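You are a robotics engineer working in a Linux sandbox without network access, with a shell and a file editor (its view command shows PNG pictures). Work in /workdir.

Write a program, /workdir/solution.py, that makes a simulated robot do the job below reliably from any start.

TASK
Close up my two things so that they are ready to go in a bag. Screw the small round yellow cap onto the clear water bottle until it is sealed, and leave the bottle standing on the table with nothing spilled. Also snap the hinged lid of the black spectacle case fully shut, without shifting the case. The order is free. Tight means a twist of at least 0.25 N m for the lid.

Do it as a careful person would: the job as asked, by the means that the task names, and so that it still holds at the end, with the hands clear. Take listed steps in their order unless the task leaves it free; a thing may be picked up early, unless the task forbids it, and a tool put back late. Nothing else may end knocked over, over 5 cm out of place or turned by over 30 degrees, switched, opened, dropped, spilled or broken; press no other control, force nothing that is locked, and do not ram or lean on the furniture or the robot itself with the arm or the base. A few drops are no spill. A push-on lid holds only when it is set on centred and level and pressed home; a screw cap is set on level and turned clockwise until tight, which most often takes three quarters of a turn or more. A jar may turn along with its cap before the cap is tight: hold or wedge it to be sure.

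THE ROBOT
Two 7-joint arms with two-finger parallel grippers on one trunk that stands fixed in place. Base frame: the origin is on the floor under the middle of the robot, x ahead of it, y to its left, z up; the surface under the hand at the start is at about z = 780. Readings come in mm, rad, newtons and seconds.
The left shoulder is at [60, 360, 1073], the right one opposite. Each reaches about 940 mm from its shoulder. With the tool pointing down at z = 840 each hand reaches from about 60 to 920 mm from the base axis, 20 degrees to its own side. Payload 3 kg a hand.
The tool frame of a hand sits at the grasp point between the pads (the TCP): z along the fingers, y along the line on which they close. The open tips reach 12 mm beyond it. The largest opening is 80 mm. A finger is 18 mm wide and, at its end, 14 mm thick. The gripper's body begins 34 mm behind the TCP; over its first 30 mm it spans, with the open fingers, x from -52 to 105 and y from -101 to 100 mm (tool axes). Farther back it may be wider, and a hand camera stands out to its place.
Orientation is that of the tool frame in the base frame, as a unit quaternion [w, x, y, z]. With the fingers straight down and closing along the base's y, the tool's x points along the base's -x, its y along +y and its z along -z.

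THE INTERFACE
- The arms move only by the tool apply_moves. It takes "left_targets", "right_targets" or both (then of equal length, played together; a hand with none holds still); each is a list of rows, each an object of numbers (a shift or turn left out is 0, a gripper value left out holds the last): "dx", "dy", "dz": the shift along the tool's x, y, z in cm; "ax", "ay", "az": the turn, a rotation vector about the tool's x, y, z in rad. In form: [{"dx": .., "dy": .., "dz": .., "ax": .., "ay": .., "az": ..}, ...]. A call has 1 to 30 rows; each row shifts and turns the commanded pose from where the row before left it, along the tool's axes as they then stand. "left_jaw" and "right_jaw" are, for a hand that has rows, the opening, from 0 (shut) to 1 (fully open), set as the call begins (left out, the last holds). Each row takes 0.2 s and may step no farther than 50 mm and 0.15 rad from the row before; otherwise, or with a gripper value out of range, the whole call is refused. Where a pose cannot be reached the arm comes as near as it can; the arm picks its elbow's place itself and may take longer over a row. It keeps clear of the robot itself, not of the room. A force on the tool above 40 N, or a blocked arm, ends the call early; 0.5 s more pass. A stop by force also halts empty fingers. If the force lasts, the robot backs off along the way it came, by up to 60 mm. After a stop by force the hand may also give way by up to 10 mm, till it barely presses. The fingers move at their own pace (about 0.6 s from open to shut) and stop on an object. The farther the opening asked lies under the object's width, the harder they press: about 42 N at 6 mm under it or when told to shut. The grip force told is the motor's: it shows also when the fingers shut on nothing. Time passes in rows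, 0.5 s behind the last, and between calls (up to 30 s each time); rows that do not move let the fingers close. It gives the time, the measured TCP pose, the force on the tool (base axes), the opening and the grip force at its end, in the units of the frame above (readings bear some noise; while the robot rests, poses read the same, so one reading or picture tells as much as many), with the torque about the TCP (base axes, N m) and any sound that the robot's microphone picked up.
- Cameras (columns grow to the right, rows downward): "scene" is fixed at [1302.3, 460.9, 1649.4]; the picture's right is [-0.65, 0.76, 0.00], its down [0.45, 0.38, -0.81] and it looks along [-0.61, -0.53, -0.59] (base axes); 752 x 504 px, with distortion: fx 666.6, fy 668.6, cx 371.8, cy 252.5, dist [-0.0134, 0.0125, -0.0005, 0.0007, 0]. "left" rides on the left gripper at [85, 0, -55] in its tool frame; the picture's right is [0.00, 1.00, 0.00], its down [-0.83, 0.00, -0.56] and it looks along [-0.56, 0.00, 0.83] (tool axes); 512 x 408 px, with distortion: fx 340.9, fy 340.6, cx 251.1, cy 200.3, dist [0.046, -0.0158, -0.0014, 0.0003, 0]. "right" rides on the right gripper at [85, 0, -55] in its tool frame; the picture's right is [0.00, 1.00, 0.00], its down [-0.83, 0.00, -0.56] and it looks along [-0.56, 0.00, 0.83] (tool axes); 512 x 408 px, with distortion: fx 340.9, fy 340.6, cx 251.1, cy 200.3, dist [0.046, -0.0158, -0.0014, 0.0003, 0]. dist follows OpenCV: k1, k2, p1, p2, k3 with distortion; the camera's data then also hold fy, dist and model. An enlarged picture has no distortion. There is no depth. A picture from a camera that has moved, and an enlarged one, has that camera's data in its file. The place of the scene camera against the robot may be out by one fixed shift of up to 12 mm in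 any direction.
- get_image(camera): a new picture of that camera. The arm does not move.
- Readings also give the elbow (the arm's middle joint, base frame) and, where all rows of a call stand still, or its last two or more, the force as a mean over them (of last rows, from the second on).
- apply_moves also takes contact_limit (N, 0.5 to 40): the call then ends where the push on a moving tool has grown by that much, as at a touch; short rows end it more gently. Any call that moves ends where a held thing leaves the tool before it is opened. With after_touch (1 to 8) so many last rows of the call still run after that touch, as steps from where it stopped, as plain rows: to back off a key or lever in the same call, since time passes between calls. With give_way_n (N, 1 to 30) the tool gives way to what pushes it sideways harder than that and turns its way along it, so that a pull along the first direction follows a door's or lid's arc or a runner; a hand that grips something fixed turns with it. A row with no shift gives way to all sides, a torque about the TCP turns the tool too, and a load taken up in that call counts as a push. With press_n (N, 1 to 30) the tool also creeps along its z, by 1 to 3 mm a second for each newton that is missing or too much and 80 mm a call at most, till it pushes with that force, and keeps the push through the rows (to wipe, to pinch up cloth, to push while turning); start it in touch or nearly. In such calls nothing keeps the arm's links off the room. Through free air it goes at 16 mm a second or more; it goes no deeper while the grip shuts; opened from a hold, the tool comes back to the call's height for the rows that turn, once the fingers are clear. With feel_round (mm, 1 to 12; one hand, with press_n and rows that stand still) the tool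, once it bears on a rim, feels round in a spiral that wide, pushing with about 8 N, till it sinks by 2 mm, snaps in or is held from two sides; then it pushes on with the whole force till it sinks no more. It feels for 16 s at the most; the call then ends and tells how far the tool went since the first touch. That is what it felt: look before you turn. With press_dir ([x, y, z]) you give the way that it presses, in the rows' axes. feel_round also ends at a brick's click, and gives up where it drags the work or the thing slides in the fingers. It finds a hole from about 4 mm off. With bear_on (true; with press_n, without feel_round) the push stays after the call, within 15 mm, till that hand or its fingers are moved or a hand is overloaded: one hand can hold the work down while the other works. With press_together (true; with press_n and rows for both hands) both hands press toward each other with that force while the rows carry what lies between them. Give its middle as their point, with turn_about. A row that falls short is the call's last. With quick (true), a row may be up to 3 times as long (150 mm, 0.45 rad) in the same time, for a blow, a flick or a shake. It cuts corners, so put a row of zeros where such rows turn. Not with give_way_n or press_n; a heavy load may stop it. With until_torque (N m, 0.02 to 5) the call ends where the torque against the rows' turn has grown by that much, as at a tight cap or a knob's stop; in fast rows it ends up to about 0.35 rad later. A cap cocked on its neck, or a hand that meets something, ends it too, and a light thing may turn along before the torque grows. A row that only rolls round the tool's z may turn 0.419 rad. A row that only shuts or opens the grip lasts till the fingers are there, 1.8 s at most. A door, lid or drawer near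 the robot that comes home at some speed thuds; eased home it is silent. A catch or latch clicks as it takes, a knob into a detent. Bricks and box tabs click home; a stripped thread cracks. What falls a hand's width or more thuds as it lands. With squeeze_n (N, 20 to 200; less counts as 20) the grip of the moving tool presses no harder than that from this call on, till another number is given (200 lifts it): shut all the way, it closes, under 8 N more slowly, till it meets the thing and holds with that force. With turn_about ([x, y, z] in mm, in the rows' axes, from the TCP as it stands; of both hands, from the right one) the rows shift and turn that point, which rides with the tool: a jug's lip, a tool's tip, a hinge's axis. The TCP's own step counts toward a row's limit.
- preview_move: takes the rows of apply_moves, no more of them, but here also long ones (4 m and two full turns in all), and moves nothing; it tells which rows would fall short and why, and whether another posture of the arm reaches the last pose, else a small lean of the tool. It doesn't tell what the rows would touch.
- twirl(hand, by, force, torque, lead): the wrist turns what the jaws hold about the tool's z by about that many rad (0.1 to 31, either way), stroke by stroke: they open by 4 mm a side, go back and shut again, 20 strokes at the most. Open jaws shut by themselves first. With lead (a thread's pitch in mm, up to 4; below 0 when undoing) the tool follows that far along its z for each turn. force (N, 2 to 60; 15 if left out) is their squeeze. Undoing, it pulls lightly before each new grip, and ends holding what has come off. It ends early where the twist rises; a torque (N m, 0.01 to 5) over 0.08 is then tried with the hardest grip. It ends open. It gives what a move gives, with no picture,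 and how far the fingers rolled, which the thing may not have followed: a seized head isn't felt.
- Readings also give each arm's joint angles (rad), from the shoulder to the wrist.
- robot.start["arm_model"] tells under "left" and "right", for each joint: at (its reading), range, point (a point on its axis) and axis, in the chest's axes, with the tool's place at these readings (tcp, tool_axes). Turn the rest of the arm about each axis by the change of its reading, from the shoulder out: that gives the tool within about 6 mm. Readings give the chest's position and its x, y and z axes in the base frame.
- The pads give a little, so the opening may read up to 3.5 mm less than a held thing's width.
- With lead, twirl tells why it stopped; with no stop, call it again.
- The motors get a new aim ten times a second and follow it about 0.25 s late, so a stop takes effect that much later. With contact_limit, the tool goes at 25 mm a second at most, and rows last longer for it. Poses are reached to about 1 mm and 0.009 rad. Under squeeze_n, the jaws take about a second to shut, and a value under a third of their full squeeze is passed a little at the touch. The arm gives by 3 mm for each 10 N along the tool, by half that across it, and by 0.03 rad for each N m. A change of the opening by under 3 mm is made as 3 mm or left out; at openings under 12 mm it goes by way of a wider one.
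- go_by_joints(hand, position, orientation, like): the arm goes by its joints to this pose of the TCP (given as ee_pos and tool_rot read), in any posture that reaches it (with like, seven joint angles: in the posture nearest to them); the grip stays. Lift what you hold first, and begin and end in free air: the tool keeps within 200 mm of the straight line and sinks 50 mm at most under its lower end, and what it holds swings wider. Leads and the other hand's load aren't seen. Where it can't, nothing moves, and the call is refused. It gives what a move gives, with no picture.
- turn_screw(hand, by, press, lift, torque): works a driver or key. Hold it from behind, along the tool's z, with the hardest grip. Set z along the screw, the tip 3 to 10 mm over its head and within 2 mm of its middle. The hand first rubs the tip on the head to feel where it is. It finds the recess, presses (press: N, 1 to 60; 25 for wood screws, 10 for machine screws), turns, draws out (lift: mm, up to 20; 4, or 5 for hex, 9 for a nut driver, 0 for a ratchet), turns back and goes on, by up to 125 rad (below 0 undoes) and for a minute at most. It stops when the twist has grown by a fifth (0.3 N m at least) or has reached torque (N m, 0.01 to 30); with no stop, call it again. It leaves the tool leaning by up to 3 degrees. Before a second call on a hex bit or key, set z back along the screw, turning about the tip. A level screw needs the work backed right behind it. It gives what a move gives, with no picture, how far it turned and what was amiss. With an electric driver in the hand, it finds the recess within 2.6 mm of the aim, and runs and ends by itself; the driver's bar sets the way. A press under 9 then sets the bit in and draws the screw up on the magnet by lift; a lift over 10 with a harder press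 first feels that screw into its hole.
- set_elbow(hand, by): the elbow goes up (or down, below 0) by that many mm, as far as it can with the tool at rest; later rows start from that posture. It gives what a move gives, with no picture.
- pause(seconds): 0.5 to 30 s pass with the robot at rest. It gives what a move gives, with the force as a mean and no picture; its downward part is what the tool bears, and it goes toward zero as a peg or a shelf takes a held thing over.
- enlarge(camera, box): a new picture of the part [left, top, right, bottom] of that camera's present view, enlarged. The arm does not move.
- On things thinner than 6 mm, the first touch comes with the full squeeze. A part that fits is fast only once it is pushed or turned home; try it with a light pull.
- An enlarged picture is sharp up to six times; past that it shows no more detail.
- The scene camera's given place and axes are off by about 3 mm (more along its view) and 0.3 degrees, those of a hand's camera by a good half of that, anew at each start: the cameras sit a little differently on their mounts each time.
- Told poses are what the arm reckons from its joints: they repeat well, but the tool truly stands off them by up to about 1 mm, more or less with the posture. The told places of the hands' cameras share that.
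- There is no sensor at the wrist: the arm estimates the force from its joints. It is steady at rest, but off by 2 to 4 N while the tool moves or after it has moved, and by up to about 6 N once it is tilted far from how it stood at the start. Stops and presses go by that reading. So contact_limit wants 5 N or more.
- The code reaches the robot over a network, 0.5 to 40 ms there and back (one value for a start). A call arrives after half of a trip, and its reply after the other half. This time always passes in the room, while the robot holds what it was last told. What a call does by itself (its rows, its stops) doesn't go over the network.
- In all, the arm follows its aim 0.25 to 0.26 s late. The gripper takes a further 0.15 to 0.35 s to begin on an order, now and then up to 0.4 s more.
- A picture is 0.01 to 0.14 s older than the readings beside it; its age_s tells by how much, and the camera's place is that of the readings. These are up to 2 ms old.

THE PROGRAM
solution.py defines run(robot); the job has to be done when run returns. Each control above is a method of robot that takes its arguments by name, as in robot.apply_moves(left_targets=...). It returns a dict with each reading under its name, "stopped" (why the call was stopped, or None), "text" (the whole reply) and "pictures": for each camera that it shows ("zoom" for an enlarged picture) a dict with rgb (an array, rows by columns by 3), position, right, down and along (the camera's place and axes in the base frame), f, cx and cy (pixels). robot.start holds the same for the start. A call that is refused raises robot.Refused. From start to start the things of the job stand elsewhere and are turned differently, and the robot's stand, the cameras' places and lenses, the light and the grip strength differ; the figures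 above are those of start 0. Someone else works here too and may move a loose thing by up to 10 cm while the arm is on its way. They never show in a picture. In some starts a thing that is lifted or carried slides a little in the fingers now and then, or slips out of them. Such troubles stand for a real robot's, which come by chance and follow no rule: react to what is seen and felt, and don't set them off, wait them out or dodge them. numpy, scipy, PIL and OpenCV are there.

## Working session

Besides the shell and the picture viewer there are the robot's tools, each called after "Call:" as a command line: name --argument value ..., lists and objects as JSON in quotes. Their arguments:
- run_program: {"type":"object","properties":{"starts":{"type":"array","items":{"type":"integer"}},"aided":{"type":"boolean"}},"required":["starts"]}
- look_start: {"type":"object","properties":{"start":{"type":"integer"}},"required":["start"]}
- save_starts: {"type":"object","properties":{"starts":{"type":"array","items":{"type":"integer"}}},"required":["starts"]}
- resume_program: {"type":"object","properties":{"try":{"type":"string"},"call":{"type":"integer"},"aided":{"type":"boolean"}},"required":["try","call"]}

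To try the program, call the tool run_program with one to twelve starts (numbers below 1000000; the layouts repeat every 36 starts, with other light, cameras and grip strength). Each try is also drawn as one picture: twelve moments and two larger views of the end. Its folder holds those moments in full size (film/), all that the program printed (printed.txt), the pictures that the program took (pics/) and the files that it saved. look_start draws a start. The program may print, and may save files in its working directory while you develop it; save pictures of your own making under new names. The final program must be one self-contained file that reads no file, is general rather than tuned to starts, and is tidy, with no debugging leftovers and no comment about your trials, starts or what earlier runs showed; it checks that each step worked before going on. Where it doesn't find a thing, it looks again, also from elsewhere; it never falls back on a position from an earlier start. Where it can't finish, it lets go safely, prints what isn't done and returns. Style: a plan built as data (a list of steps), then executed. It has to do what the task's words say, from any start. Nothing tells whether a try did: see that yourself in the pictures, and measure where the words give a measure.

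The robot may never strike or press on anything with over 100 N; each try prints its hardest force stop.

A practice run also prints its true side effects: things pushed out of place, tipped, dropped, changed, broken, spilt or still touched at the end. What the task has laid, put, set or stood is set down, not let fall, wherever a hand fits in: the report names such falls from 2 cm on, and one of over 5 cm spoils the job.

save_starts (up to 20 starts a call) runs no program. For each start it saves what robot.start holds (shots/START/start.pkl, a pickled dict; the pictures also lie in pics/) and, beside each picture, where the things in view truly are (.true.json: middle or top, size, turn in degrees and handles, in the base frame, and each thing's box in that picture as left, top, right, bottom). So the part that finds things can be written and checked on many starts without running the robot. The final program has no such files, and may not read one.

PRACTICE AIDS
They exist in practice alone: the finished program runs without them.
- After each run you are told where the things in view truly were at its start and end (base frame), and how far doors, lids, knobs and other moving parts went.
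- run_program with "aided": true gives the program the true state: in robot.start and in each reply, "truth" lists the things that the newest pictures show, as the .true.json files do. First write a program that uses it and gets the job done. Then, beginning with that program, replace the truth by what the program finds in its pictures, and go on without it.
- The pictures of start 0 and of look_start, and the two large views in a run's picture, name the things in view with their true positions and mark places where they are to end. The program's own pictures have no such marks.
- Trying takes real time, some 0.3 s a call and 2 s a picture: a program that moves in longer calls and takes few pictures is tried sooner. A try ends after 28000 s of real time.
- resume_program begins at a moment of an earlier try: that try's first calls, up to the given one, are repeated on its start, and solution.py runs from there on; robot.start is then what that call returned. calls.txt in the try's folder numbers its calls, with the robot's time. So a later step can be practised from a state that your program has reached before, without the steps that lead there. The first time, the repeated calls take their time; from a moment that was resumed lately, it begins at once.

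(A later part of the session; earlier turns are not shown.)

View /workdir/m4.png

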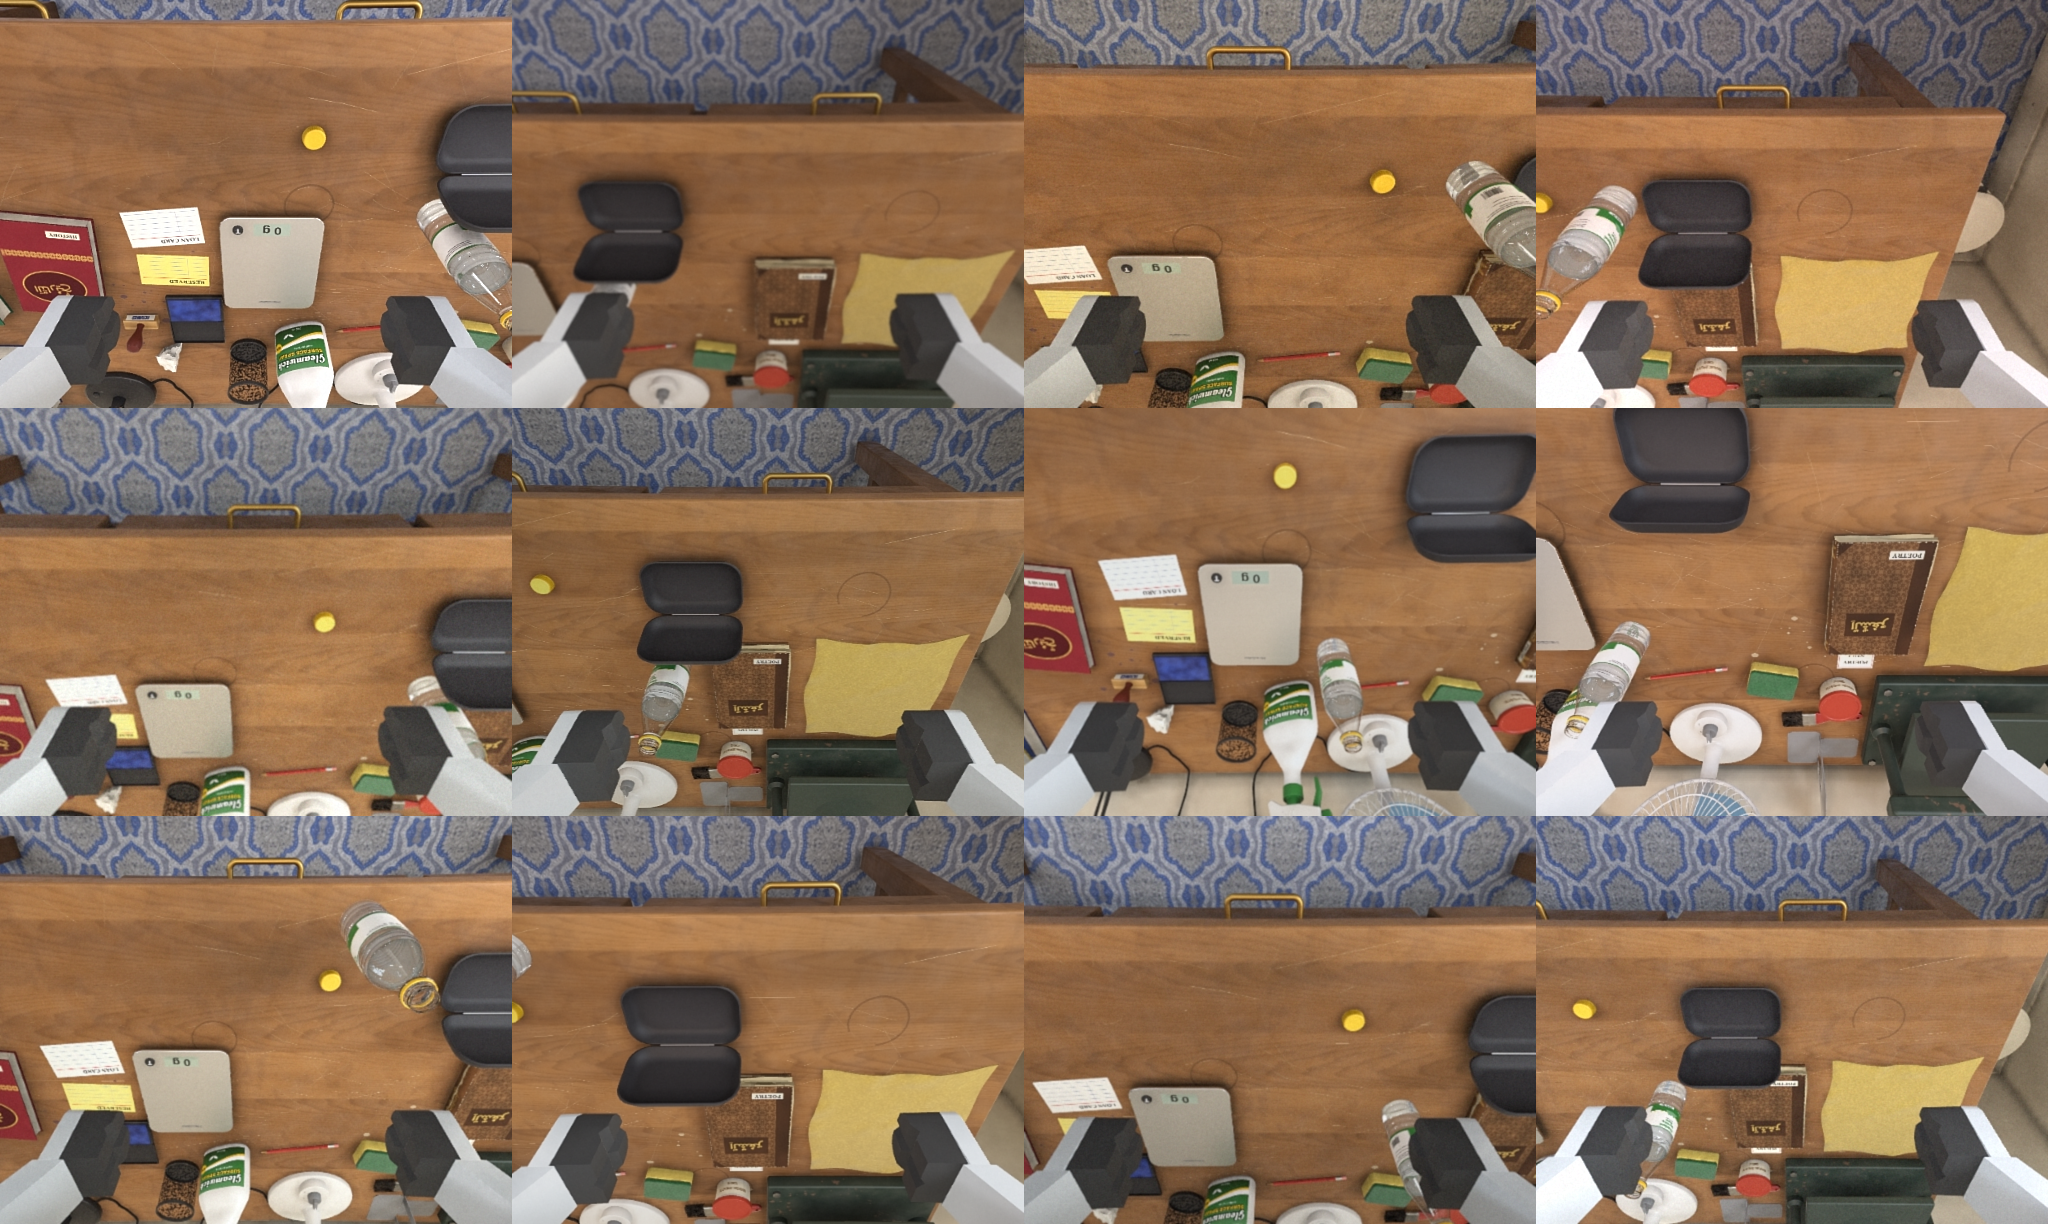

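```bash
mkdir -p /workdir/dev; cd /workdir/dev; cat > base0.py <<'E'
import math, pickle
import numpy as np
import cv2
from scipy.spatial.transform import Rotation as Rot
np.set_printoptions(precision=1, suppress=True, linewidth=160)
UP = np.array([0., 0., 1.])
def unit(v):
    v = np.asarray(v, float); return v / np.linalg.norm(v)
def rot(v): return Rot.from_rotvec(np.asarray(v, float)).as_matrix()
def rotvec(R): return Rot.from_matrix(R).as_rotvec()
def q2m(q): return Rot.from_quat([q[1], q[2], q[3], q[0]]).as_matrix()
def m2q(R):
    x, y, z, w = Rot.from_matrix(R).as_quat(); return [float(w), float(x), float(y), float(z)]
DOWN = np.diag([-1., 1., -1.])
def tool(yaw=0., tilt=0., roll=0.):
    return rot([0, 0, yaw]) @ rot([0, -tilt, 0]) @ DOWN @ rot([0, 0, roll])
class Bot:
    def __init__(s, robot):
        s.r = robot; s.last = dict(robot.start); s.n = 0
    def call(s, name, quiet=False, **kw):
        o = getattr(s.r, name)(**kw)
        s.last.update({k: v for k, v in o.items()})
        if not quiet: print('>>', name, {k: (v if 'targets' not in k else len(v)) for k, v in kw.items()}, list(o.get('pictures', {})), '\n  ', o['text'].replace('\n', ' | '))
        return o
    def pose(s, h): return np.array(s.last[h + '_ee_pos'], float), q2m(s.last[h + '_tool_rot'])
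    def rows(s, h, way, step=40., ang=0.12):
        p, R = s.pose(h); out = []
        for p1, R1 in way:
            p1 = np.asarray(p1, float); R1 = R if R1 is None else R1
            w = rotvec(R.T @ R1); n = max(1, math.ceil(np.linalg.norm(p1 - p) / step), math.ceil(np.linalg.norm(w) / ang))
            d = (p1 - p) / n
            for i in range(n):
                t = R.T @ d / 10
                out.append(dict(dx=t[0], dy=t[1], dz=t[2], ax=w[0] / n, ay=w[1] / n, az=w[2] / n))
                R = R @ rot(w / n)
            p = p1
        return [{k: float(v) for k, v in r.items()} for r in out]
    def go(s, h, p, R=None, step=40., ang=0.12, jaw=None, **kw):
        return s.path(h, [(p, R)], step, ang, jaw, **kw)
    def path(s, h, way, step=40., ang=0.12, jaw=None, **kw):
        rows = s.rows(h, way, step, ang)
        if jaw is not None: kw[h + '_jaw'] = jaw
        for i in range(0, len(rows), 30):
            o = s.call('apply_moves', **{h + '_targets': rows[i:i + 30]}, **kw)
            if o['stopped']: break
        return o
    def jaw(s, h, v, **kw):
        return s.call('apply_moves', **{h + '_targets': [{}], h + '_jaw': v}, **kw)
    def truth(s):
        o = s.call('get_image', quiet=True, camera='scene')
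        T = {t['name']: t for t in tl(o.get('truth'))}
        print('TRUTH', {k: (v['centre'], v.get('now'), v.get('yaw'), v.get('tilt')) for k, v in T.items()})
        return T
def tl(t):
    if t is None: return []
    if isinstance(t, dict): return t.get('things', [])
    return t
def proj(pic, P):
    d = np.asarray(P, float) - pic['position']
    z = d @ pic['along']
    return np.array([pic['cx'] + pic['f'] * (d @ pic['right']) / z, pic['cy'] + pic.get('fy', pic['f']) * (d @ pic['down']) / z])
E
cat > e1.py <<'E'
def run(robot):
    b = Bot(robot)
    print(type(robot.start['truth']), robot.start['truth'])
    print([m for m in dir(robot) if not m.startswith('_')])
    T = {t['name']: t for t in tl(robot.start['truth'])}
    B = np.array(T['water bottle']['centre']); piv = np.array(T['spectacle case lid']['pivot'])
    cap = piv + [-51, -250, -15]
    def zoom(cam, P, half):
        pic = b.call('get_image', camera=cam)['pictures'][cam]
        u = proj(pic, P)
        o = b.call('enlarge', camera=cam, box=[int(u[0] - half), int(u[1] - half * .8), int(u[0] + half), int(u[1] + half * .8)])
        print({k: (v if k != 'rgb' else v.shape) for k, v in o['pictures']['zoom'].items()})
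    b.go('right', [B[0] - 60, B[1], 1080], tool(0))
    zoom('right', [B[0], B[1], 985], 80)
    b.go('right', [B[0] - 250, B[1], 1080], tool(0))
    b.go('right', [B[0] - 250, B[1], 980], tool(0, 0.5))
    zoom('right', [B[0], B[1], 970], 42)
    zoom('right', [B[0], B[1], 890], 160)
    b.go('right', [B[0] - 250, B[1], 1150], tool(0))
    b.go('left', [piv[0] - 60, piv[1], 1000], tool(0))
    b.call('get_image', camera='left')
    b.go('left', [piv[0] + 60, piv[1], 1000], tool(0), jaw=0)
    b.go('left', [piv[0] + 60, piv[1], 892], tool(0))
    b.truth()
    for k in range(1, 12):
        a = math.radians(116 - 8 * k)
        b.go('left', piv + [-100 * math.cos(a) + 12, 0, 100 * math.sin(a) + 4 + (k > 4) * 2 * (k - 4)], step=5)
        b.truth()
    b.go('left', [piv[0] - 60, piv[1], 1000], tool(0))
    b.truth()
E
cat base0.py e1.py > ../solution.py
```

```text
(no output)
```

Call:
run_program --starts '[0]' --aided true

```text
start 0: the program ran to its end; ended at 25 s after 39 calls; force stops 0; side effects: spectacle case was pushed out of place; picture: runs/003_start0/film.png
truly, at the start (base frame, mm): water bottle middle [740.0, -298.0, 886.0], turned -172.0 degrees; spectacle case lid middle [765.0, 44.0, 848.0], turned to 100.0 degrees (shut 0.0, open 100.0); spectacle case middle [690.0, 44.0, 790.0], turned -90.0 degrees
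truly, at the end (base frame, mm): water bottle middle [740.0, -298.0, 886.0], turned -172.0 degrees; spectacle case lid middle [614.0, 44.0, 849.0], turned to 99.7 degrees (shut 0.0, open 100.0); spectacle case middle [539.0, 44.0, 790.0], turned -90.0 degrees; lid middle [690.0, -206.0, 786.0], turned -90.0 degrees; middle table drawer middle [748.0, -125.0, 657.0], slid to 0.0 (shut 0.0, open 330.0); poetry book cover middle [930.0, 317.0, 811.0], turned to -0.0 degrees (shut 0.0, open 180.0); book middle [930.0, 312.0, 795.0], turned -90.0 degrees
truly, parts that move: spectacle case lid turns from 0 (shut) to 100 (open) degrees: 100 at the start, 99.4 to 100 on the way, 99.7 at the end; kitchen scale tare button slides from 0 (shut) to 2 (open) mm: -0 at the start, -0 to -0 on the way, -0 at the end; middle table drawer slides from 0 (shut) to 330 (open) mm: 0 at the start, 0 to 0 on the way, 0 at the end; poetry book cover turns from 0 (shut) to 180 (open) degrees: -0 at the start, -0 to -0 on the way, -0 at the end; spray bottle trigger turns from 0 (shut) to 20 (open) degrees: -0 at the start, -0 to -0 on the way, -0 at the end; desk fan speed dial turns from 0 (shut) to 120 (open) degrees: 0 at the start, 0 to 0 on the way, 0 at the end
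ft_force: [0.7, -0.8, 1.9] | left_torque: [0.17, 0.14, 0.02] | left_width: 0.0 | left_grip_force: 31.2 | left_joint angles: [0.436, 0.649, 0.052, 1.672, -0.047, 0.82, 0.51] | left_elbow: [290.9, 248.1, 1275.1] | right_ee_pos: [490.4, -298.2, 1149.9] | right_tool_rot: [0.0, 0.0, 1.0, 0.001] | right_ft_force: [-1.5, 0.2, -0.1] | right_torque: [0.2, -0.09, -0.04] | right_width: 80.1 | right_grip_force: 0.0 | right_joint angles: [0.054, -0.393, 0.075, 2.274, 0.031, 1.258, 0.115] | right_elbow: [14.9, -355.8, 1396.2] | left joints allow a turn about the tool's z of: [4.538, -2.094] | chest position: [0.1, 0.1, 1073.0] | chest axes: [[1.0, 0.0, 0.0], [0.0, 1.0, 0.0], [0.0, 0.0, 1.0]]
TRUTH {'water bottle': ([740.0, -298.0, 886.0], None, -172.0, 0), 'spectacle case lid': ([621.0, 44.0, 845.0], 99.5, None, None), 'spectacle case': ([541.0, 44.0, 795.0], None, -90.0, 6), 'lid': ([690.0, -206.0, 786.0], None, -90.0, 0), 'middle table drawer': ([748.0, -125.0, 657.0], 0.0, None, None), 'book': ([930.0, 312.0, 795.0], None, -90.0, 0), 'poetry book cover': ([930.0, 317.0, 811.0], -0.0, None, None), 'kitchen scale tare button': ([844.0, -325.0, 799.0], -0.0, None, None), 'kitchen scale': ([930.0, -270.0, 789.0], None, -90.0, 0)}
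>> apply_moves {'left_targets': 4} [] 
   time_s: 25.2 | left_ee_pos: [681.2, 44.7, 1000.1] | left_tool_rot: [-0.001, -0.003, 1.0, -0.003] | left_ft_force: [-0.1, -0.2, 0.0] | left_torque: [0.15, -0.04, 0.03] | left_width: 0.0 | left_grip_force: 31.3 | left_joint angles: [0.421, 0.52, 0.061, 1.52, -0.028, 1.101, 0.49] | left_elbow: [265.9, 262.0, 1305.8] | right_ee_pos: [490.6, -298.2, 1149.8] | right_tool_rot: [0.0, 0.0, 1.0, 0.001] | right_ft_force: [-0.7, 0.4, 0.6] | right_torque: [0.18, -0.17, -0.19] | right_width: 80.1 | right_grip_force: 0.1 | right_joint angles: [0.054, -0.393, 0.075, 2.274, 0.031, 1.258, 0.115] | right_elbow: [14.9, -355.8, 1396.2] | left joints allow a turn about the tool's z of: [4.363, -1.745] | chest position: [0.3, -0.0, 1073.0] | chest axes: [[1.0, 0.0, -0.0002], [0.0, 1.0, 0.0001], [0.0002, -0.0001, 1.0]]
TRUTH {'water bottle': ([740.0, -298.0, 886.0], None, -172.0, 0), 'spectacle case lid': ([614.0, 44.0, 849.0], 99.7, None, None), 'spectacle case': ([539.0, 44.0, 790.0], None, -90.0, 0), 'lid': ([690.0, -206.0, 786.0], None, -90.0, 0), 'middle table drawer': ([748.0, -125.0, 657.0], 0.0, None, None), 'poetry book cover': ([930.0, 317.0, 811.0], -0.0, None, None), 'book': ([930.0, 312.0, 795.0], None, -90.0, 0)}
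```

View /workdir/runs/003_start0/film.png

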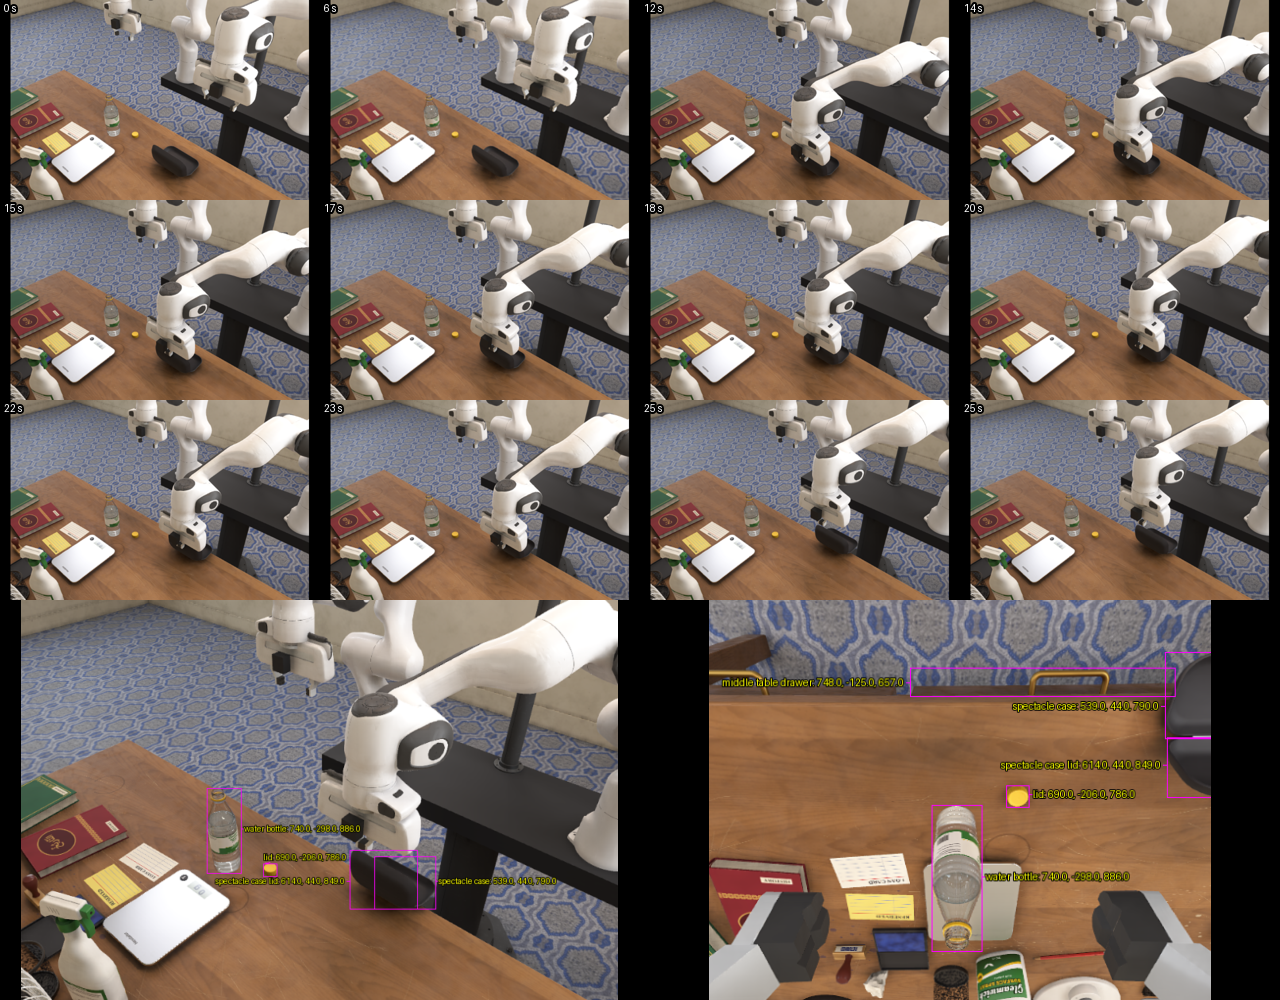

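```bash
cd /workdir/runs/003_start0; ls . pics film; head -c 3500 printed.txt; echo; grep -o "left_ee_pos: [^|]*\|left_ft_force[^|]*\|'spectacle case lid': ([^)]*)\|'spectacle case': ([^)]*)" printed.txt | tail -52 | paste - - - -
```

```text
.:
calls.txt
film
film.png
pics
printed.txt
solution.py

film:
00_0s.png
01_6s.png
02_12s.png
03_14s.png
04_15s.png
05_17s.png
06_18s.png
07_20s.png
08_22s.png
09_23s.png
10_25s.png
11_25s.png

pics:
000_left.json
000_left.png
000_right.json
000_right.png
000_scene.json
000_scene.png
002_right.json
002_right.png
003_zoom.json
003_zoom.png
006_right.json
006_right.png
007_zoom.json
007_zoom.png
008_right.json
008_right.png
009_zoom.json
009_zoom.png
013_left.json
013_left.png
016_scene.json
016_scene.png
018_scene.json
018_scene.png
020_scene.json
020_scene.png
022_scene.json
022_scene.png
024_scene.json
024_scene.png
026_scene.json
026_scene.png
028_scene.json
028_scene.png
030_scene.json
030_scene.png
032_scene.json
032_scene.png
034_scene.json
034_scene.png
036_scene.json
036_scene.png
038_scene.json
038_scene.png
040_scene.json
040_scene.png
<class 'list'> [{'name': 'water bottle', 'centre': [740.0, -298.0, 886.0], 'size': [64.0, 64.0, 213.0], 'yaw': -172.0, 'tilt': 0, 'foot_top_z': [780.0, 993.0]}, {'name': 'spectacle case lid', 'centre': [765.0, 44.0, 848.0], 'handles': [[762.0, 44.0, 898.0]], 'moves': 'turns', 'axis': [0.0, 1.0, 0.0], 'pivot': [741.0, 44.0, 801.0], 'now': 100.0, 'shut_open': [0.0, 100.0]}, {'name': 'spectacle case', 'centre': [690.0, 44.0, 790.0], 'size': [165.0, 100.0, 21.0], 'yaw': -90.0, 'tilt': 0, 'foot_top_z': [780.0, 801.0]}]
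['Refused', 'start']
>> apply_moves {'right_targets': 5} [] 
   time_s: 1.5 | left_ee_pos: [652.0, 165.4, 1137.3] | left_tool_rot: [0.0, 0.0, 1.0, 0.0] | left_ft_force: [0.2, 0.1, 1.8] | left_torque: [0.04, 0.01, -0.03] | left_width: 80.1 | left_grip_force: 0.1 | left_joint angles: [0.25, 0.199, 0.075, 1.641, -0.016, 1.302, 0.328] | left_elbow: [197.0, 319.0, 1365.9] | right_ee_pos: [679.9, -297.8, 1080.0] | right_tool_rot: [-0.002, 0.0, 1.0, 0.0] | right_ft_force: [-1.5, -0.6, 0.8] | right_torque: [0.31, -0.3, -0.23] | right_width: 80.1 | right_grip_force: 0.0 | right_joint angles: [0.014, 0.225, 0.094, 1.752, -0.023, 1.169, 0.115] | right_elbow: [210.0, -350.1, 1363.1] | right joints allow a turn about the tool's z of: [1.92, -3.84] | chest position: [-0.2, -0.0, 1073.0] | chest axes: [[1.0, 0.0001, 0.0003], [-0.0001, 1.0, 0.0001], [-0.0003, -0.0001, 1.0]]
>> get_image {'camera': 'right'} ['right'] 
   taken
>> enlarge {'camera': 'right', 'box': [170, 196, 330, 324]} ['zoom'] 
   3.21 times; it has an f, cx and cy of its own
{'position': array([ 594.6, -297.7, 1134.8]), 'right': array([-0.,  1., -0.]), 'down': array([0.8, 0. , 0.6]), 'along': array([ 0.6,  0. , -0.8]), 'f': 1093.6, 'cx': 259.5, 'cy': 13.9, 'age_s': 0.034, 'rgb': (410, 512, 3)}
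>> apply_moves {'right_targets': 5} [] 
   time_s: 3.1 | left_ee_pos: [652.8, 165.5, 1136.5] | left_tool_rot: [-0.001, 0.0, 1.0, 0.0] | left_ft_force: [-0.2, 0.9, 1.9] | left_torque: [0.0, -0.09, -0.07] | left_width: 80.1 | left_grip_force: 0.0 | left_joint angles: [0.25, 0.201, 0.075, 1.639, -0.016, 1.304, 0.326] | left_elbow: [198.1, 319.3, 1366.1] | right_ee_pos: [490.0, -298.1, 1079.0] | right_tool_rot: [0.002, 0.0, 1.0, 0.001] | right_ft_force: [-1.1, -0.1, -0.2] | right_torque: [0.17, -0.17, -0.03] | right_width: 80.1 | right_grip_force: 0.1 | right_joint angles: [0.033, -0.353, 0.103, 2.423, 0.04, 1.066, 0.11] | right_elbow: [27.8, -353.0, 1398.1] | right joints allow a turn about the tool's z of: [2.094, -4.538] | chest position: [0.4, 0.1, 1073.0] | chest axes: [[1.0, -0.0001, -0.0003], [0.0001, 1.0, 0.0], [0.0003, 0.0, 1.0]]
>> apply_moves {'right_targets': 5} [] 
   time_s: 4.6 | left_ee_pos: [652.2, 165.4, 1137.1] | left_tool_rot: [0.0, 0.0, 1.0, 0.0] | left_ft_force: [-0.5, -0.2, 0.9] | left_torque: [0.17, -0.01, 0.06] | left_width: 80.1 | left_grip_force: 0.0 | left_joint angles: [0.25, 0.199, 0.075, 1.641, -0.016, 1.302, 0.328] | left_elbow: [196.9, 318.9, 1366.0] | right_ee_pos: [489.6, -298.2, 980.1] | right_tool_rot: [0.248, -0.002, 0.969, -0.001] | right_ft_force: [-0.8, 1.2, 0.9] | right_torque: [-0.07, -0.02, -0.01] | right_width: 80.1 | right_grip_force: 0.1 | right_joint angles: [-0.073, -0.319, 0.229, 2.882, -0.091, 0.077, 0.246] | right_elbow: [38.2, -340.0, 1398.2] | right joints allow a turn about the tool's z of: [2.793, -4.712] | chest position: [-0.1, 0.1, 1073.0] | chest axes: [[1.0, 0.0, 0.0002], [0.0, 1.0, 0.0], [-0.0002, 0.0, 1.0]]
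>> get_image {'camer
left_ee_pos: [801.5, 43.7, 892.6] 	left_ft_force: [-0.7, 0.5, 0.6] 	'spectacle case lid': ([765.0, 44.0, 848.0], 100.0, None, None)	'spectacle case': ([690.0, 44.0, 790.0], None, -90.0, 0)
left_ee_pos: [783.7, 44.4, 900.1] 	left_ft_force: [0.1, -0.1, 0.3] 	'spectacle case lid': ([762.0, 44.0, 848.0], 100.0, None, None)	'spectacle case': ([687.0, 44.0, 790.0], None, -90.0, 0)
left_ee_pos: [770.9, 43.9, 903.6] 	left_ft_force: [0.6, 1.2, 2.3] 	'spectacle case lid': ([753.0, 44.0, 848.0], 99.9, None, None)	'spectacle case': ([679.0, 44.0, 791.0], None, -90.0, 0)
left_ee_pos: [756.0, 44.3, 905.0] 	left_ft_force: [0.5, 1.8, 1.0] 	'spectacle case lid': ([741.0, 44.0, 848.0], 99.9, None, None)	'spectacle case': ([666.0, 44.0, 790.0], None, -90.0, 0)
left_ee_pos: [742.3, 43.9, 905.6] 	left_ft_force: [1.2, 0.1, 3.6] 	'spectacle case lid': ([729.0, 44.0, 848.0], 99.9, None, None)	'spectacle case': ([654.0, 44.0, 791.0], None, -90.0, 0)
left_ee_pos: [730.2, 43.8, 905.5] 	left_ft_force: [1.2, -0.5, 5.4] 	'spectacle case lid': ([716.0, 44.0, 848.0], 99.9, None, None)	'spectacle case': ([641.0, 44.0, 790.0], None, -90.0, 0)
left_ee_pos: [714.3, 43.6, 898.9] 	left_ft_force: [-0.2, -0.2, 0.5] 	'spectacle case lid': ([684.0, 44.0, 848.0], 99.6, None, None)	'spectacle case': ([610.0, 44.0, 790.0], None, -90.0, 0)
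left_ee_pos: [702.6, 43.8, 898.0] 	left_ft_force: [0.2, 0.5, 0.1] 	'spectacle case lid': ([681.0, 44.0, 848.0], 99.6, None, None)	'spectacle case': ([607.0, 44.0, 790.0], None, -90.0, 0)
left_ee_pos: [692.0, 44.3, 891.4] 	left_ft_force: [-0.1, 0.5, 0.9] 	'spectacle case lid': ([671.0, 44.0, 848.0], 99.5, None, None)	'spectacle case': ([596.0, 44.0, 790.0], None, -90.0, 0)
left_ee_pos: [680.5, 43.9, 884.0] 	left_ft_force: [0.1, -0.6, 1.9] 	'spectacle case lid': ([659.0, 44.0, 849.0], 99.4, None, None)	'spectacle case': ([585.0, 44.0, 790.0], None, -90.0, 0)
left_ee_pos: [672.8, 44.1, 876.3] 	left_ft_force: [0.4, 0.1, 0.7] 	'spectacle case lid': ([646.0, 43.0, 843.0], 99.4, None, None)	'spectacle case': ([564.0, 44.0, 796.0], None, -90.0, 8)
left_ee_pos: [664.4, 44.0, 866.6] 	left_ft_force: [0.7, -0.8, 1.9] 	'spectacle case lid': ([621.0, 44.0, 845.0], 99.5, None, None)	'spectacle case': ([541.0, 44.0, 795.0], None, -90.0, 6)
left_ee_pos: [681.2, 44.7, 1000.1] 	left_ft_force: [-0.1, -0.2, 0.0] 	'spectacle case lid': ([614.0, 44.0, 849.0], 99.7, None, None)	'spectacle case': ([539.0, 44.0, 790.0], None, -90.0, 0)
```

```bash
cd /workdir/dev; cat > mont.py <<'E'
import sys
from PIL import Image, ImageDraw
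out=sys.argv[1]; cols=int(sys.argv[2]); fs=sys.argv[3:]
sc=1.0
if fs[0].startswith('s='): sc=float(fs[0][2:]); fs=fs[1:]
ims=[Image.open(f).convert('RGB') for f in fs]
ims=[i.resize((int(i.width*sc),int(i.height*sc)),Image.LANCZOS) for i in ims]
w=max(i.width for i in ims);h=max(i.height for i in ims)
M=Image.new('RGB',(w*cols,h*((len(ims)+cols-1)//cols)))
for k,i in enumerate(ims):
    ImageDraw.Draw(i).text((3,3),'/'.join(fs[k].split('/')[-3:]),fill=(255,0,255))
    M.paste(i,(w*(k%cols),h*(k//cols)))
M.save(out)
E
P=../runs/003_start0/pics; python3 mont.py /tmp/m.png 2 $P/003_zoom.png $P/007_zoom.png $P/009_zoom.png $P/013_left.png
```

```text
(no output)
```

View /tmp/m.png

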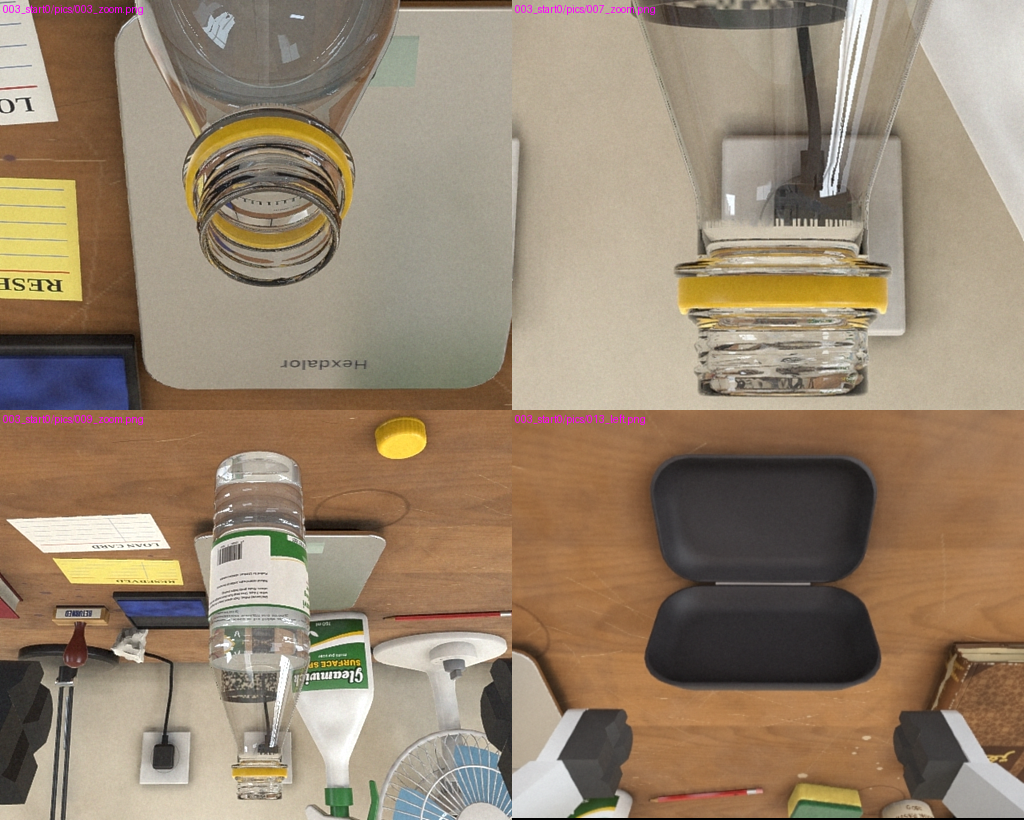

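```bash
cd /workdir/dev; cat > e2.py <<'E'
def run(robot):
    b = Bot(robot)
    T = {t['name']: t for t in tl(robot.start['truth'])}
    piv = np.array(T['spectacle case lid']['pivot'])
    def zoom(cam, P, half):
        pic = b.call('get_image', quiet=True, camera=cam)['pictures'][cam]
        u = proj(pic, P)
        o = b.call('enlarge', quiet=True, camera=cam, box=[int(u[0] - half), int(u[1] - half * .8), int(u[0] + half), int(u[1] + half * .8)])
        TT = {t['name']: t for t in tl(o.get('truth'))}
        print('TRUTH', {k: (v['centre'], v.get('now'), v.get('yaw'), v.get('tilt')) for k, v in TT.items() if 'spec' in k})
    b.go('right', [piv[0], piv[1] - 400, 1000], tool(math.pi / 2, 0.2))
    b.go('right', [piv[0], piv[1] - 400, 885], tool(math.pi / 2, 0.55))
    zoom('right', piv + [-20, 0, 45], 65)
    t0 = math.radians(25)
    R = tool(0, t0, math.pi / 2)
    er = np.array([math.sin(math.radians(10)), 0, math.cos(math.radians(10))]); en = np.array([er[2], 0, -er[0]])
    g = piv + 78 * er + 22 * en
    b.go('left', [g[0] - 80, g[1], 1100], R)
    b.go('left', g - 80 * R[:, 2], R, jaw=0.6)
    zoom('right', piv + [-20, 0, 95], 85)
    b.go('left', g, R, step=10)
    zoom('right', piv + [-20, 0, 65], 75)
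    b.jaw('left', 0, squeeze_n=30)
    zoom('right', piv + [-20, 0, 65], 75)
    for k in range(1, 5):
        Q = rot([0, -math.radians(8 * k), 0])
        b.go('left', piv + Q @ (g - piv), Q @ R, step=5, ang=0.04)
        zoom('right', piv + [-20, 0, 65], 75)
    b.jaw('left', 0.6)
    zoom('right', piv + [-20, 0, 65], 75)
    p, R = b.pose('left')
    b.go('left', p - 70 * R[:, 2], R, step=10)
    zoom('right', piv + [-20, 0, 65], 75)
E
cat base0.py e2.py > ../solution.py
cat > brief.sh <<'E'
#!/bin/bash
# brief.sh run hand
grep -v "^>>" $1/printed.txt | sed -E "s/\| *(left|right)_(joint angles|elbow)[^|]*//g; s/\| chest.*//" | if [ "$2" = left ]; then sed -E 's/\| right_[^|]*//g'; elif [ "$2" = right ]; then sed -E 's/\| left_[^|]*//g'; else cat; fi | sed -E 's/(left|right)_//g; s/\| (left|right) joints allow[^|]*//g'
E
chmod +x brief.sh
```

```text
(no output)
```

Call:
run_program --starts '[29]' --aided true

```text
start 29: the program crashed; ended at 9 s after 8 calls; force stops 0; side effects: none; picture: runs/004_start29/film.png
truly, at the start (base frame, mm): water bottle middle [865.0, -19.0, 886.0], turned -30.0 degrees; spectacle case lid middle [615.0, 135.0, 848.0], turned to 100.0 degrees (shut 0.0, open 100.0); lid middle [540.0, -115.0, 786.0], turned -90.0 degrees
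truly, at the end (base frame, mm): water bottle middle [865.0, -19.0, 886.0], turned -30.0 degrees; spectacle case lid middle [615.0, 135.0, 848.0], turned to 100.0 degrees (shut 0.0, open 100.0); kitchen scale tare button middle [694.0, -225.0, 799.0], slid to -0.0 (shut 0.0, open 2.0); spectacle case middle [540.0, 135.0, 790.0], turned -90.0 degrees; index card middle [705.0, -350.0, 780.0], turned -85.0 degrees; lid middle [540.0, -115.0, 786.0], turned -90.0 degrees; kitchen scale middle [780.0, -170.0, 789.0], turned -90.0 degrees; middle table drawer middle [598.0, -25.0, 657.0], slid to 0.0 (shut 0.0, open 330.0); poetry book cover middle [780.0, 416.0, 811.0], turned to -0.0 degrees (shut 0.0, open 180.0); book middle [780.0, 412.0, 795.0], turned -90.0 degrees; ink pad lid middle [978.0, -315.0, 784.0], turned to 180.0 degrees (shut 0.0, open 180.0); pencil middle [965.0, 60.0, 784.0], turned -81.0 degrees; spray bottle middle [980.0, -100.0, 915.0], turned -70.0 degrees; sponge middle [975.0, 235.0, 796.0]
truly, parts that move: spectacle case lid turns from 0 (shut) to 100 (open) degrees: 100 at the start, 100 to 100 on the way, 100 at the end; kitchen scale tare button slides from 0 (shut) to 2 (open) mm: -0 at the start, -0 to -0 on the way, -0 at the end; history book cover turns from 0 (shut) to 180 (open) degrees: -0 at the start, -0 to -0 on the way, -0 at the end; middle table drawer slides from 0 (shut) to 330 (open) mm: 0 at the start, 0 to 0 on the way, 0 at the end; spray bottle trigger turns from 0 (shut) to 20 (open) degrees: -0 at the start, -0 to -0 on the way, -0 at the end; ink pad lid turns from 0 (shut) to 180 (open) degrees: 180 at the start, 180 to 180 on the way, 180 at the end; poetry book cover turns from 0 (shut) to 180 (open) degrees: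 -0 at the start, -0 to -0 on the way, -0 at the end
 [546.2, 134.9, 1100.2] | left_tool_rot: [0.152, 0.69, 0.691, 0.153] | left_ft_force: [-2.5, 0.1, 0.3] | left_torque: [-0.15, -0.32, -0.06] | left_width: 80.1 | left_grip_force: 0.2 | left_joint angles: [0.312, -0.225, 0.148, 2.372, -0.274, 0.618, -0.913] | left_elbow: [65.2, 346.0, 1399.1] | right_ee_pos: [591.1, -265.0, 885.3] | right_tool_rot: [0.193, -0.68, 0.682, 0.19] | right_ft_force: [1.4, 1.4, 2.4] | right_torque: [-0.32, -0.02, 0.3] | right_width: 80.1 | right_grip_force: 0.2 | right_joint angles: [0.171, 0.29, -0.11, 2.232, 0.878, 0.791, -2.189] | right_elbow: [228.1, -339.9, 1351.9] | left joints allow a turn about the tool's z of: [2.793, -3.84] | chest position: [-0.2, 0.0, 1073.0] | chest axes: [[1.0, 0.0, 0.0001], [0.0, 1.0, 0.0], [-0.0001, 0.0, 1.0]]
>> apply_moves {'left_targets': 5, 'left_jaw': 0.6} [] 
   time_s: 9.4 | left_ee_pos: [592.0, 134.8, 946.0] | left_tool_rot: [0.153, 0.69, 0.691, 0.153] | left_ft_force: [-0.3, -1.2, 0.9] | left_torque: [-0.03, 0.14, 0.17] | left_width: 48.1 | left_grip_force: 0.1 | left_joint angles: [0.26, 0.162, 0.112, 2.342, -0.651, 0.284, -0.609] | left_elbow: [184.9, 317.0, 1372.2] | right_ee_pos: [591.1, -265.0, 885.4] | right_tool_rot: [0.193, -0.68, 0.682, 0.189] | right_ft_force: [1.2, 2.5, 1.8] | right_torque: [-0.27, -0.08, 0.52] | right_width: 80.1 | right_grip_force: 0.0 | right_joint angles: [0.171, 0.29, -0.11, 2.232, 0.878, 0.791, -2.189] | right_elbow: [228.1, -339.9, 1351.9] | left joints allow a turn about the tool's z of: [3.142, -2.793] | chest position: [-0.2, 0.0, 1073.0] | chest axes: [[1.0, 0.0, 0.0001], [0.0, 1.0, 0.0], [-0.0001, 0.0, 1.0]]
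Traceback (most recent call last):
  File "solution.py", line 81, in run
    zoom('right', piv + [-20, 0, 95], 85)
    ~~~~^^^^^^^^^^^^^^^^^^^^^^^^^^^^^^^^^
  File "solution.py", line 69, in zoom
    o = b.call('enlarge', quiet=True, camera=cam, box=[int(u[0] - half), int(u[1] - half * .8), int(u[0] + half), int(u[1] + half * .8)])
  File "solution.py", line 21, in call
    o = getattr(s.r, name)(**kw)
Refused: 429 is not a number from 0 to 408
```

```bash
cd /workdir/dev; python3 - <<'E'
s=open('base0.py').read()
s=s.replace("class Bot:","""_log = open('log.txt', 'w')
def print(*a):
    _log.write(' '.join(str(x) for x in a) + '\\n'); _log.flush()
def clampbox(pic, u, half):
    H, W = pic['rgb'].shape[:2]
    hx, hy = int(half), int(half * .8)
    x = int(np.clip(u[0], hx, W - hx)); y = int(np.clip(u[1], hy, H - hy))
    return [x - hx, y - hy, x + hx, y + hy]
class Bot:""")
open('base0.py','w').write(s)
s=open('e2.py').read()
s=s.replace("[int(u[0] - half), int(u[1] - half * .8), int(u[0] + half), int(u[1] + half * .8)]","clampbox(pic, u, half)")
s=s.replace("piv[1] - 400, 885], tool(math.pi / 2, 0.55)","piv[1] - 400, 890], tool(math.pi / 2, 0.75)")
open('e2.py','w').write(s)
E
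sed -i 's/printed.txt/log.txt/' brief.sh; cat base0.py e2.py > ../solution.py
```

```text
(no output)
```

Call:
run_program --starts '[29]' --aided true

```text
start 29: the program ran to its end; ended at 22 s after 32 calls; force stops 0; side effects: none; picture: runs/005_start29/film.png
truly, at the start (base frame, mm): water bottle middle [865.0, -19.0, 886.0], turned -30.0 degrees; spectacle case lid middle [615.0, 135.0, 848.0], turned to 100.0 degrees (shut 0.0, open 100.0); lid middle [540.0, -115.0, 786.0], turned -90.0 degrees
truly, at the end (base frame, mm): water bottle middle [865.0, -19.0, 886.0], turned -30.0 degrees; spectacle case lid middle [606.0, 135.0, 850.0], turned to 50.8 degrees (shut 0.0, open 100.0); kitchen scale tare button middle [694.0, -225.0, 799.0], slid to -0.0 (shut 0.0, open 2.0); spectacle case middle [575.0, 134.0, 790.0], turned -89.0 degrees; lid middle [540.0, -115.0, 786.0], turned -90.0 degrees; kitchen scale middle [780.0, -170.0, 789.0], turned -90.0 degrees; middle table drawer middle [598.0, -25.0, 657.0], slid to 0.0 (shut 0.0, open 330.0); poetry book cover middle [780.0, 416.0, 811.0], turned to -0.0 degrees (shut 0.0, open 180.0); book middle [780.0, 412.0, 795.0], turned -90.0 degrees; ink pad lid middle [978.0, -315.0, 784.0], turned to 180.0 degrees (shut 0.0, open 180.0); spray bottle middle [980.0, -100.0, 915.0], turned -70.0 degrees
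truly, parts that move: spectacle case lid turns from 0 (shut) to 100 (open) degrees: 100 at the start, 50.8 to 100 on the way, 50.8 at the end; kitchen scale tare button slides from 0 (shut) to 2 (open) mm: -0 at the start, -0 to -0 on the way, -0 at the end; history book cover turns from 0 (shut) to 180 (open) degrees: -0 at the start, -0 to -0 on the way, -0 at the end; middle table drawer slides from 0 (shut) to 330 (open) mm: 0 at the start, 0 to 0 on the way, 0 at the end; spray bottle trigger turns from 0 (shut) to 20 (open) degrees: -0 at the start, -0 to -0 on the way, -0 at the end; ink pad lid turns from 0 (shut) to 180 (open) degrees: 180 at the start, 180 to 180 on the way, 180 at the end; poetry book cover turns from 0 (shut) to 180 (open) degrees: -0 at the start, -0 to -0 on the way, -0 at the end; left table drawer slides from 0 (shut) to 330 (open) mm: 0 at the start, 0 to 0 on the way, 0 at the end
```

```bash
cd /workdir/dev; ./brief.sh ../runs/005_start29 left | tail -22; python3 mont.py /tmp/m.png 3 ../runs/005_start29/pics/*zoom.png
```

```text
   time_s: 3.3 | ee_pos: [554.2, 266.6, 1224.1] | tool_rot: [0.0, 0.0, 1.0, 0.0] | ft_force: [-0.3, -0.1, 1.3] | torque: [0.08, 0.0, 0.01] | width: 80.1 | grip_force: 0.0 
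   time_s: 4.9 | ee_pos: [553.9, 266.6, 1224.5] | tool_rot: [0.001, 0.0, 1.0, 0.0] | ft_force: [-0.3, -0.2, 0.2] | torque: [0.08, -0.07, -0.15] | width: 80.1 | grip_force: 0.0 
TRUTH {'spectacle case lid': ([615.0, 135.0, 848.0], 100.0, None, None), 'spectacle case': ([540.0, 135.0, 790.0], None, -90.0, 0)}
   time_s: 8.3 | ee_pos: [545.9, 134.9, 1099.8] | tool_rot: [0.152, 0.691, 0.691, 0.152] | ft_force: [-0.4, 1.0, 0.7] | torque: [-0.22, -0.08, -0.06] | width: 80.1 | grip_force: 0.2 
   time_s: 9.8 | ee_pos: [593.0, 134.9, 946.9] | tool_rot: [0.153, 0.69, 0.691, 0.153] | ft_force: [-1.7, -0.4, 0.9] | torque: [-0.11, -0.23, 0.0] | width: 48.1 | grip_force: 0.1 
TRUTH {'spectacle case lid': ([615.0, 135.0, 848.0], 100.0, None, None), 'spectacle case': ([540.0, 135.0, 790.0], None, -90.0, 0)}
   time_s: 12.2 | ee_pos: [625.8, 134.5, 873.9] | tool_rot: [0.153, 0.69, 0.691, 0.153] | ft_force: [0.9, 0.5, 0.7] | torque: [-0.03, 0.2, 0.01] | width: 48.1 | grip_force: 0.1 
TRUTH {'spectacle case lid': ([615.0, 135.0, 848.0], 100.0, None, None), 'spectacle case': ([540.0, 135.0, 790.0], None, -90.0, 0)}
   time_s: 13.6 | ee_pos: [626.0, 134.1, 875.8] | tool_rot: [0.155, 0.69, 0.69, 0.154] | ft_force: [0.2, 0.3, 6.3] | mean force: [0.39, 0.36, 3.8] | torque: [0.07, 0.09, -0.01] | width: 6.0 | grip_force: 28.0 
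TRUTH {'spectacle case lid': ([630.0, 134.0, 851.0], 59.3, None, None), 'spectacle case': ([577.0, 134.0, 801.0], None, -90.0, 14)}
   time_s: 15.0 | ee_pos: [616.1, 135.3, 876.1] | tool_rot: [0.201, 0.68, 0.676, 0.2] | ft_force: [-0.6, -0.7, 2.3] | torque: [0.03, 0.04, 0.18] | width: 6.0 | grip_force: 27.8 
TRUTH {'spectacle case lid': ([623.0, 136.0, 852.0], 57.9, None, None), 'spectacle case': ([577.0, 136.0, 796.0], None, -90.0, 8)}
   time_s: 16.4 | ee_pos: [604.1, 135.2, 880.7] | tool_rot: [0.245, 0.663, 0.662, 0.248] | ft_force: [-2.9, -0.8, -1.4] | torque: [-0.07, -0.36, 0.08] | width: 6.0 | grip_force: 28.2 
TRUTH {'spectacle case lid': ([614.0, 136.0, 858.0], 57.9, None, None), 'spectacle case': ([577.0, 136.0, 796.0], None, -90.0, 0)}
   time_s: 17.8 | ee_pos: [593.4, 135.8, 882.1] | tool_rot: [0.293, 0.642, 0.645, 0.295] | ft_force: [-0.9, -0.3, -0.6] | torque: [-0.11, -0.17, 0.01] | width: 6.0 | grip_force: 27.9 
TRUTH {'spectacle case lid': ([607.0, 136.0, 861.0], 56.8, None, None), 'spectacle case': ([578.0, 136.0, 796.0], None, -90.0, 7)}
   time_s: 19.2 | ee_pos: [582.8, 133.8, 881.3] | tool_rot: [0.337, 0.621, 0.623, 0.336] | ft_force: [-1.4, -1.2, -0.7] | torque: [-0.05, -0.11, 0.09] | width: 6.0 | grip_force: 28.3 
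TRUTH {'spectacle case lid': ([598.0, 134.0, 862.0], 51.9, None, None), 'spectacle case': ([577.0, 134.0, 798.0], None, -90.0, 10)}
   time_s: 20.4 | ee_pos: [582.9, 133.8, 881.9] | tool_rot: [0.337, 0.621, 0.623, 0.335] | ft_force: [-2.1, -0.4, -0.2] | mean force: [-1.94, -0.62, -0.35] | torque: [-0.13, -0.18, -0.02] | width: 47.8 | grip_force: 0.2 
TRUTH {'spectacle case lid': ([606.0, 135.0, 850.0], 50.8, None, None), 'spectacle case': ([575.0, 134.0, 790.0], None, -89.0, 0)}
   time_s: 22.4 | ee_pos: [523.4, 134.7, 919.1] | tool_rot: [0.336, 0.621, 0.623, 0.336] | ft_force: [-3.0, 0.0, 0.7] | torque: [-0.2, -0.25, 0.04] | width: 47.8 | grip_force: 0.1 
TRUTH {'spectacle case lid': ([606.0, 135.0, 850.0], 50.8, None, None), 'spectacle case': ([575.0, 134.0, 790.0], None, -89.0, 0)}
```

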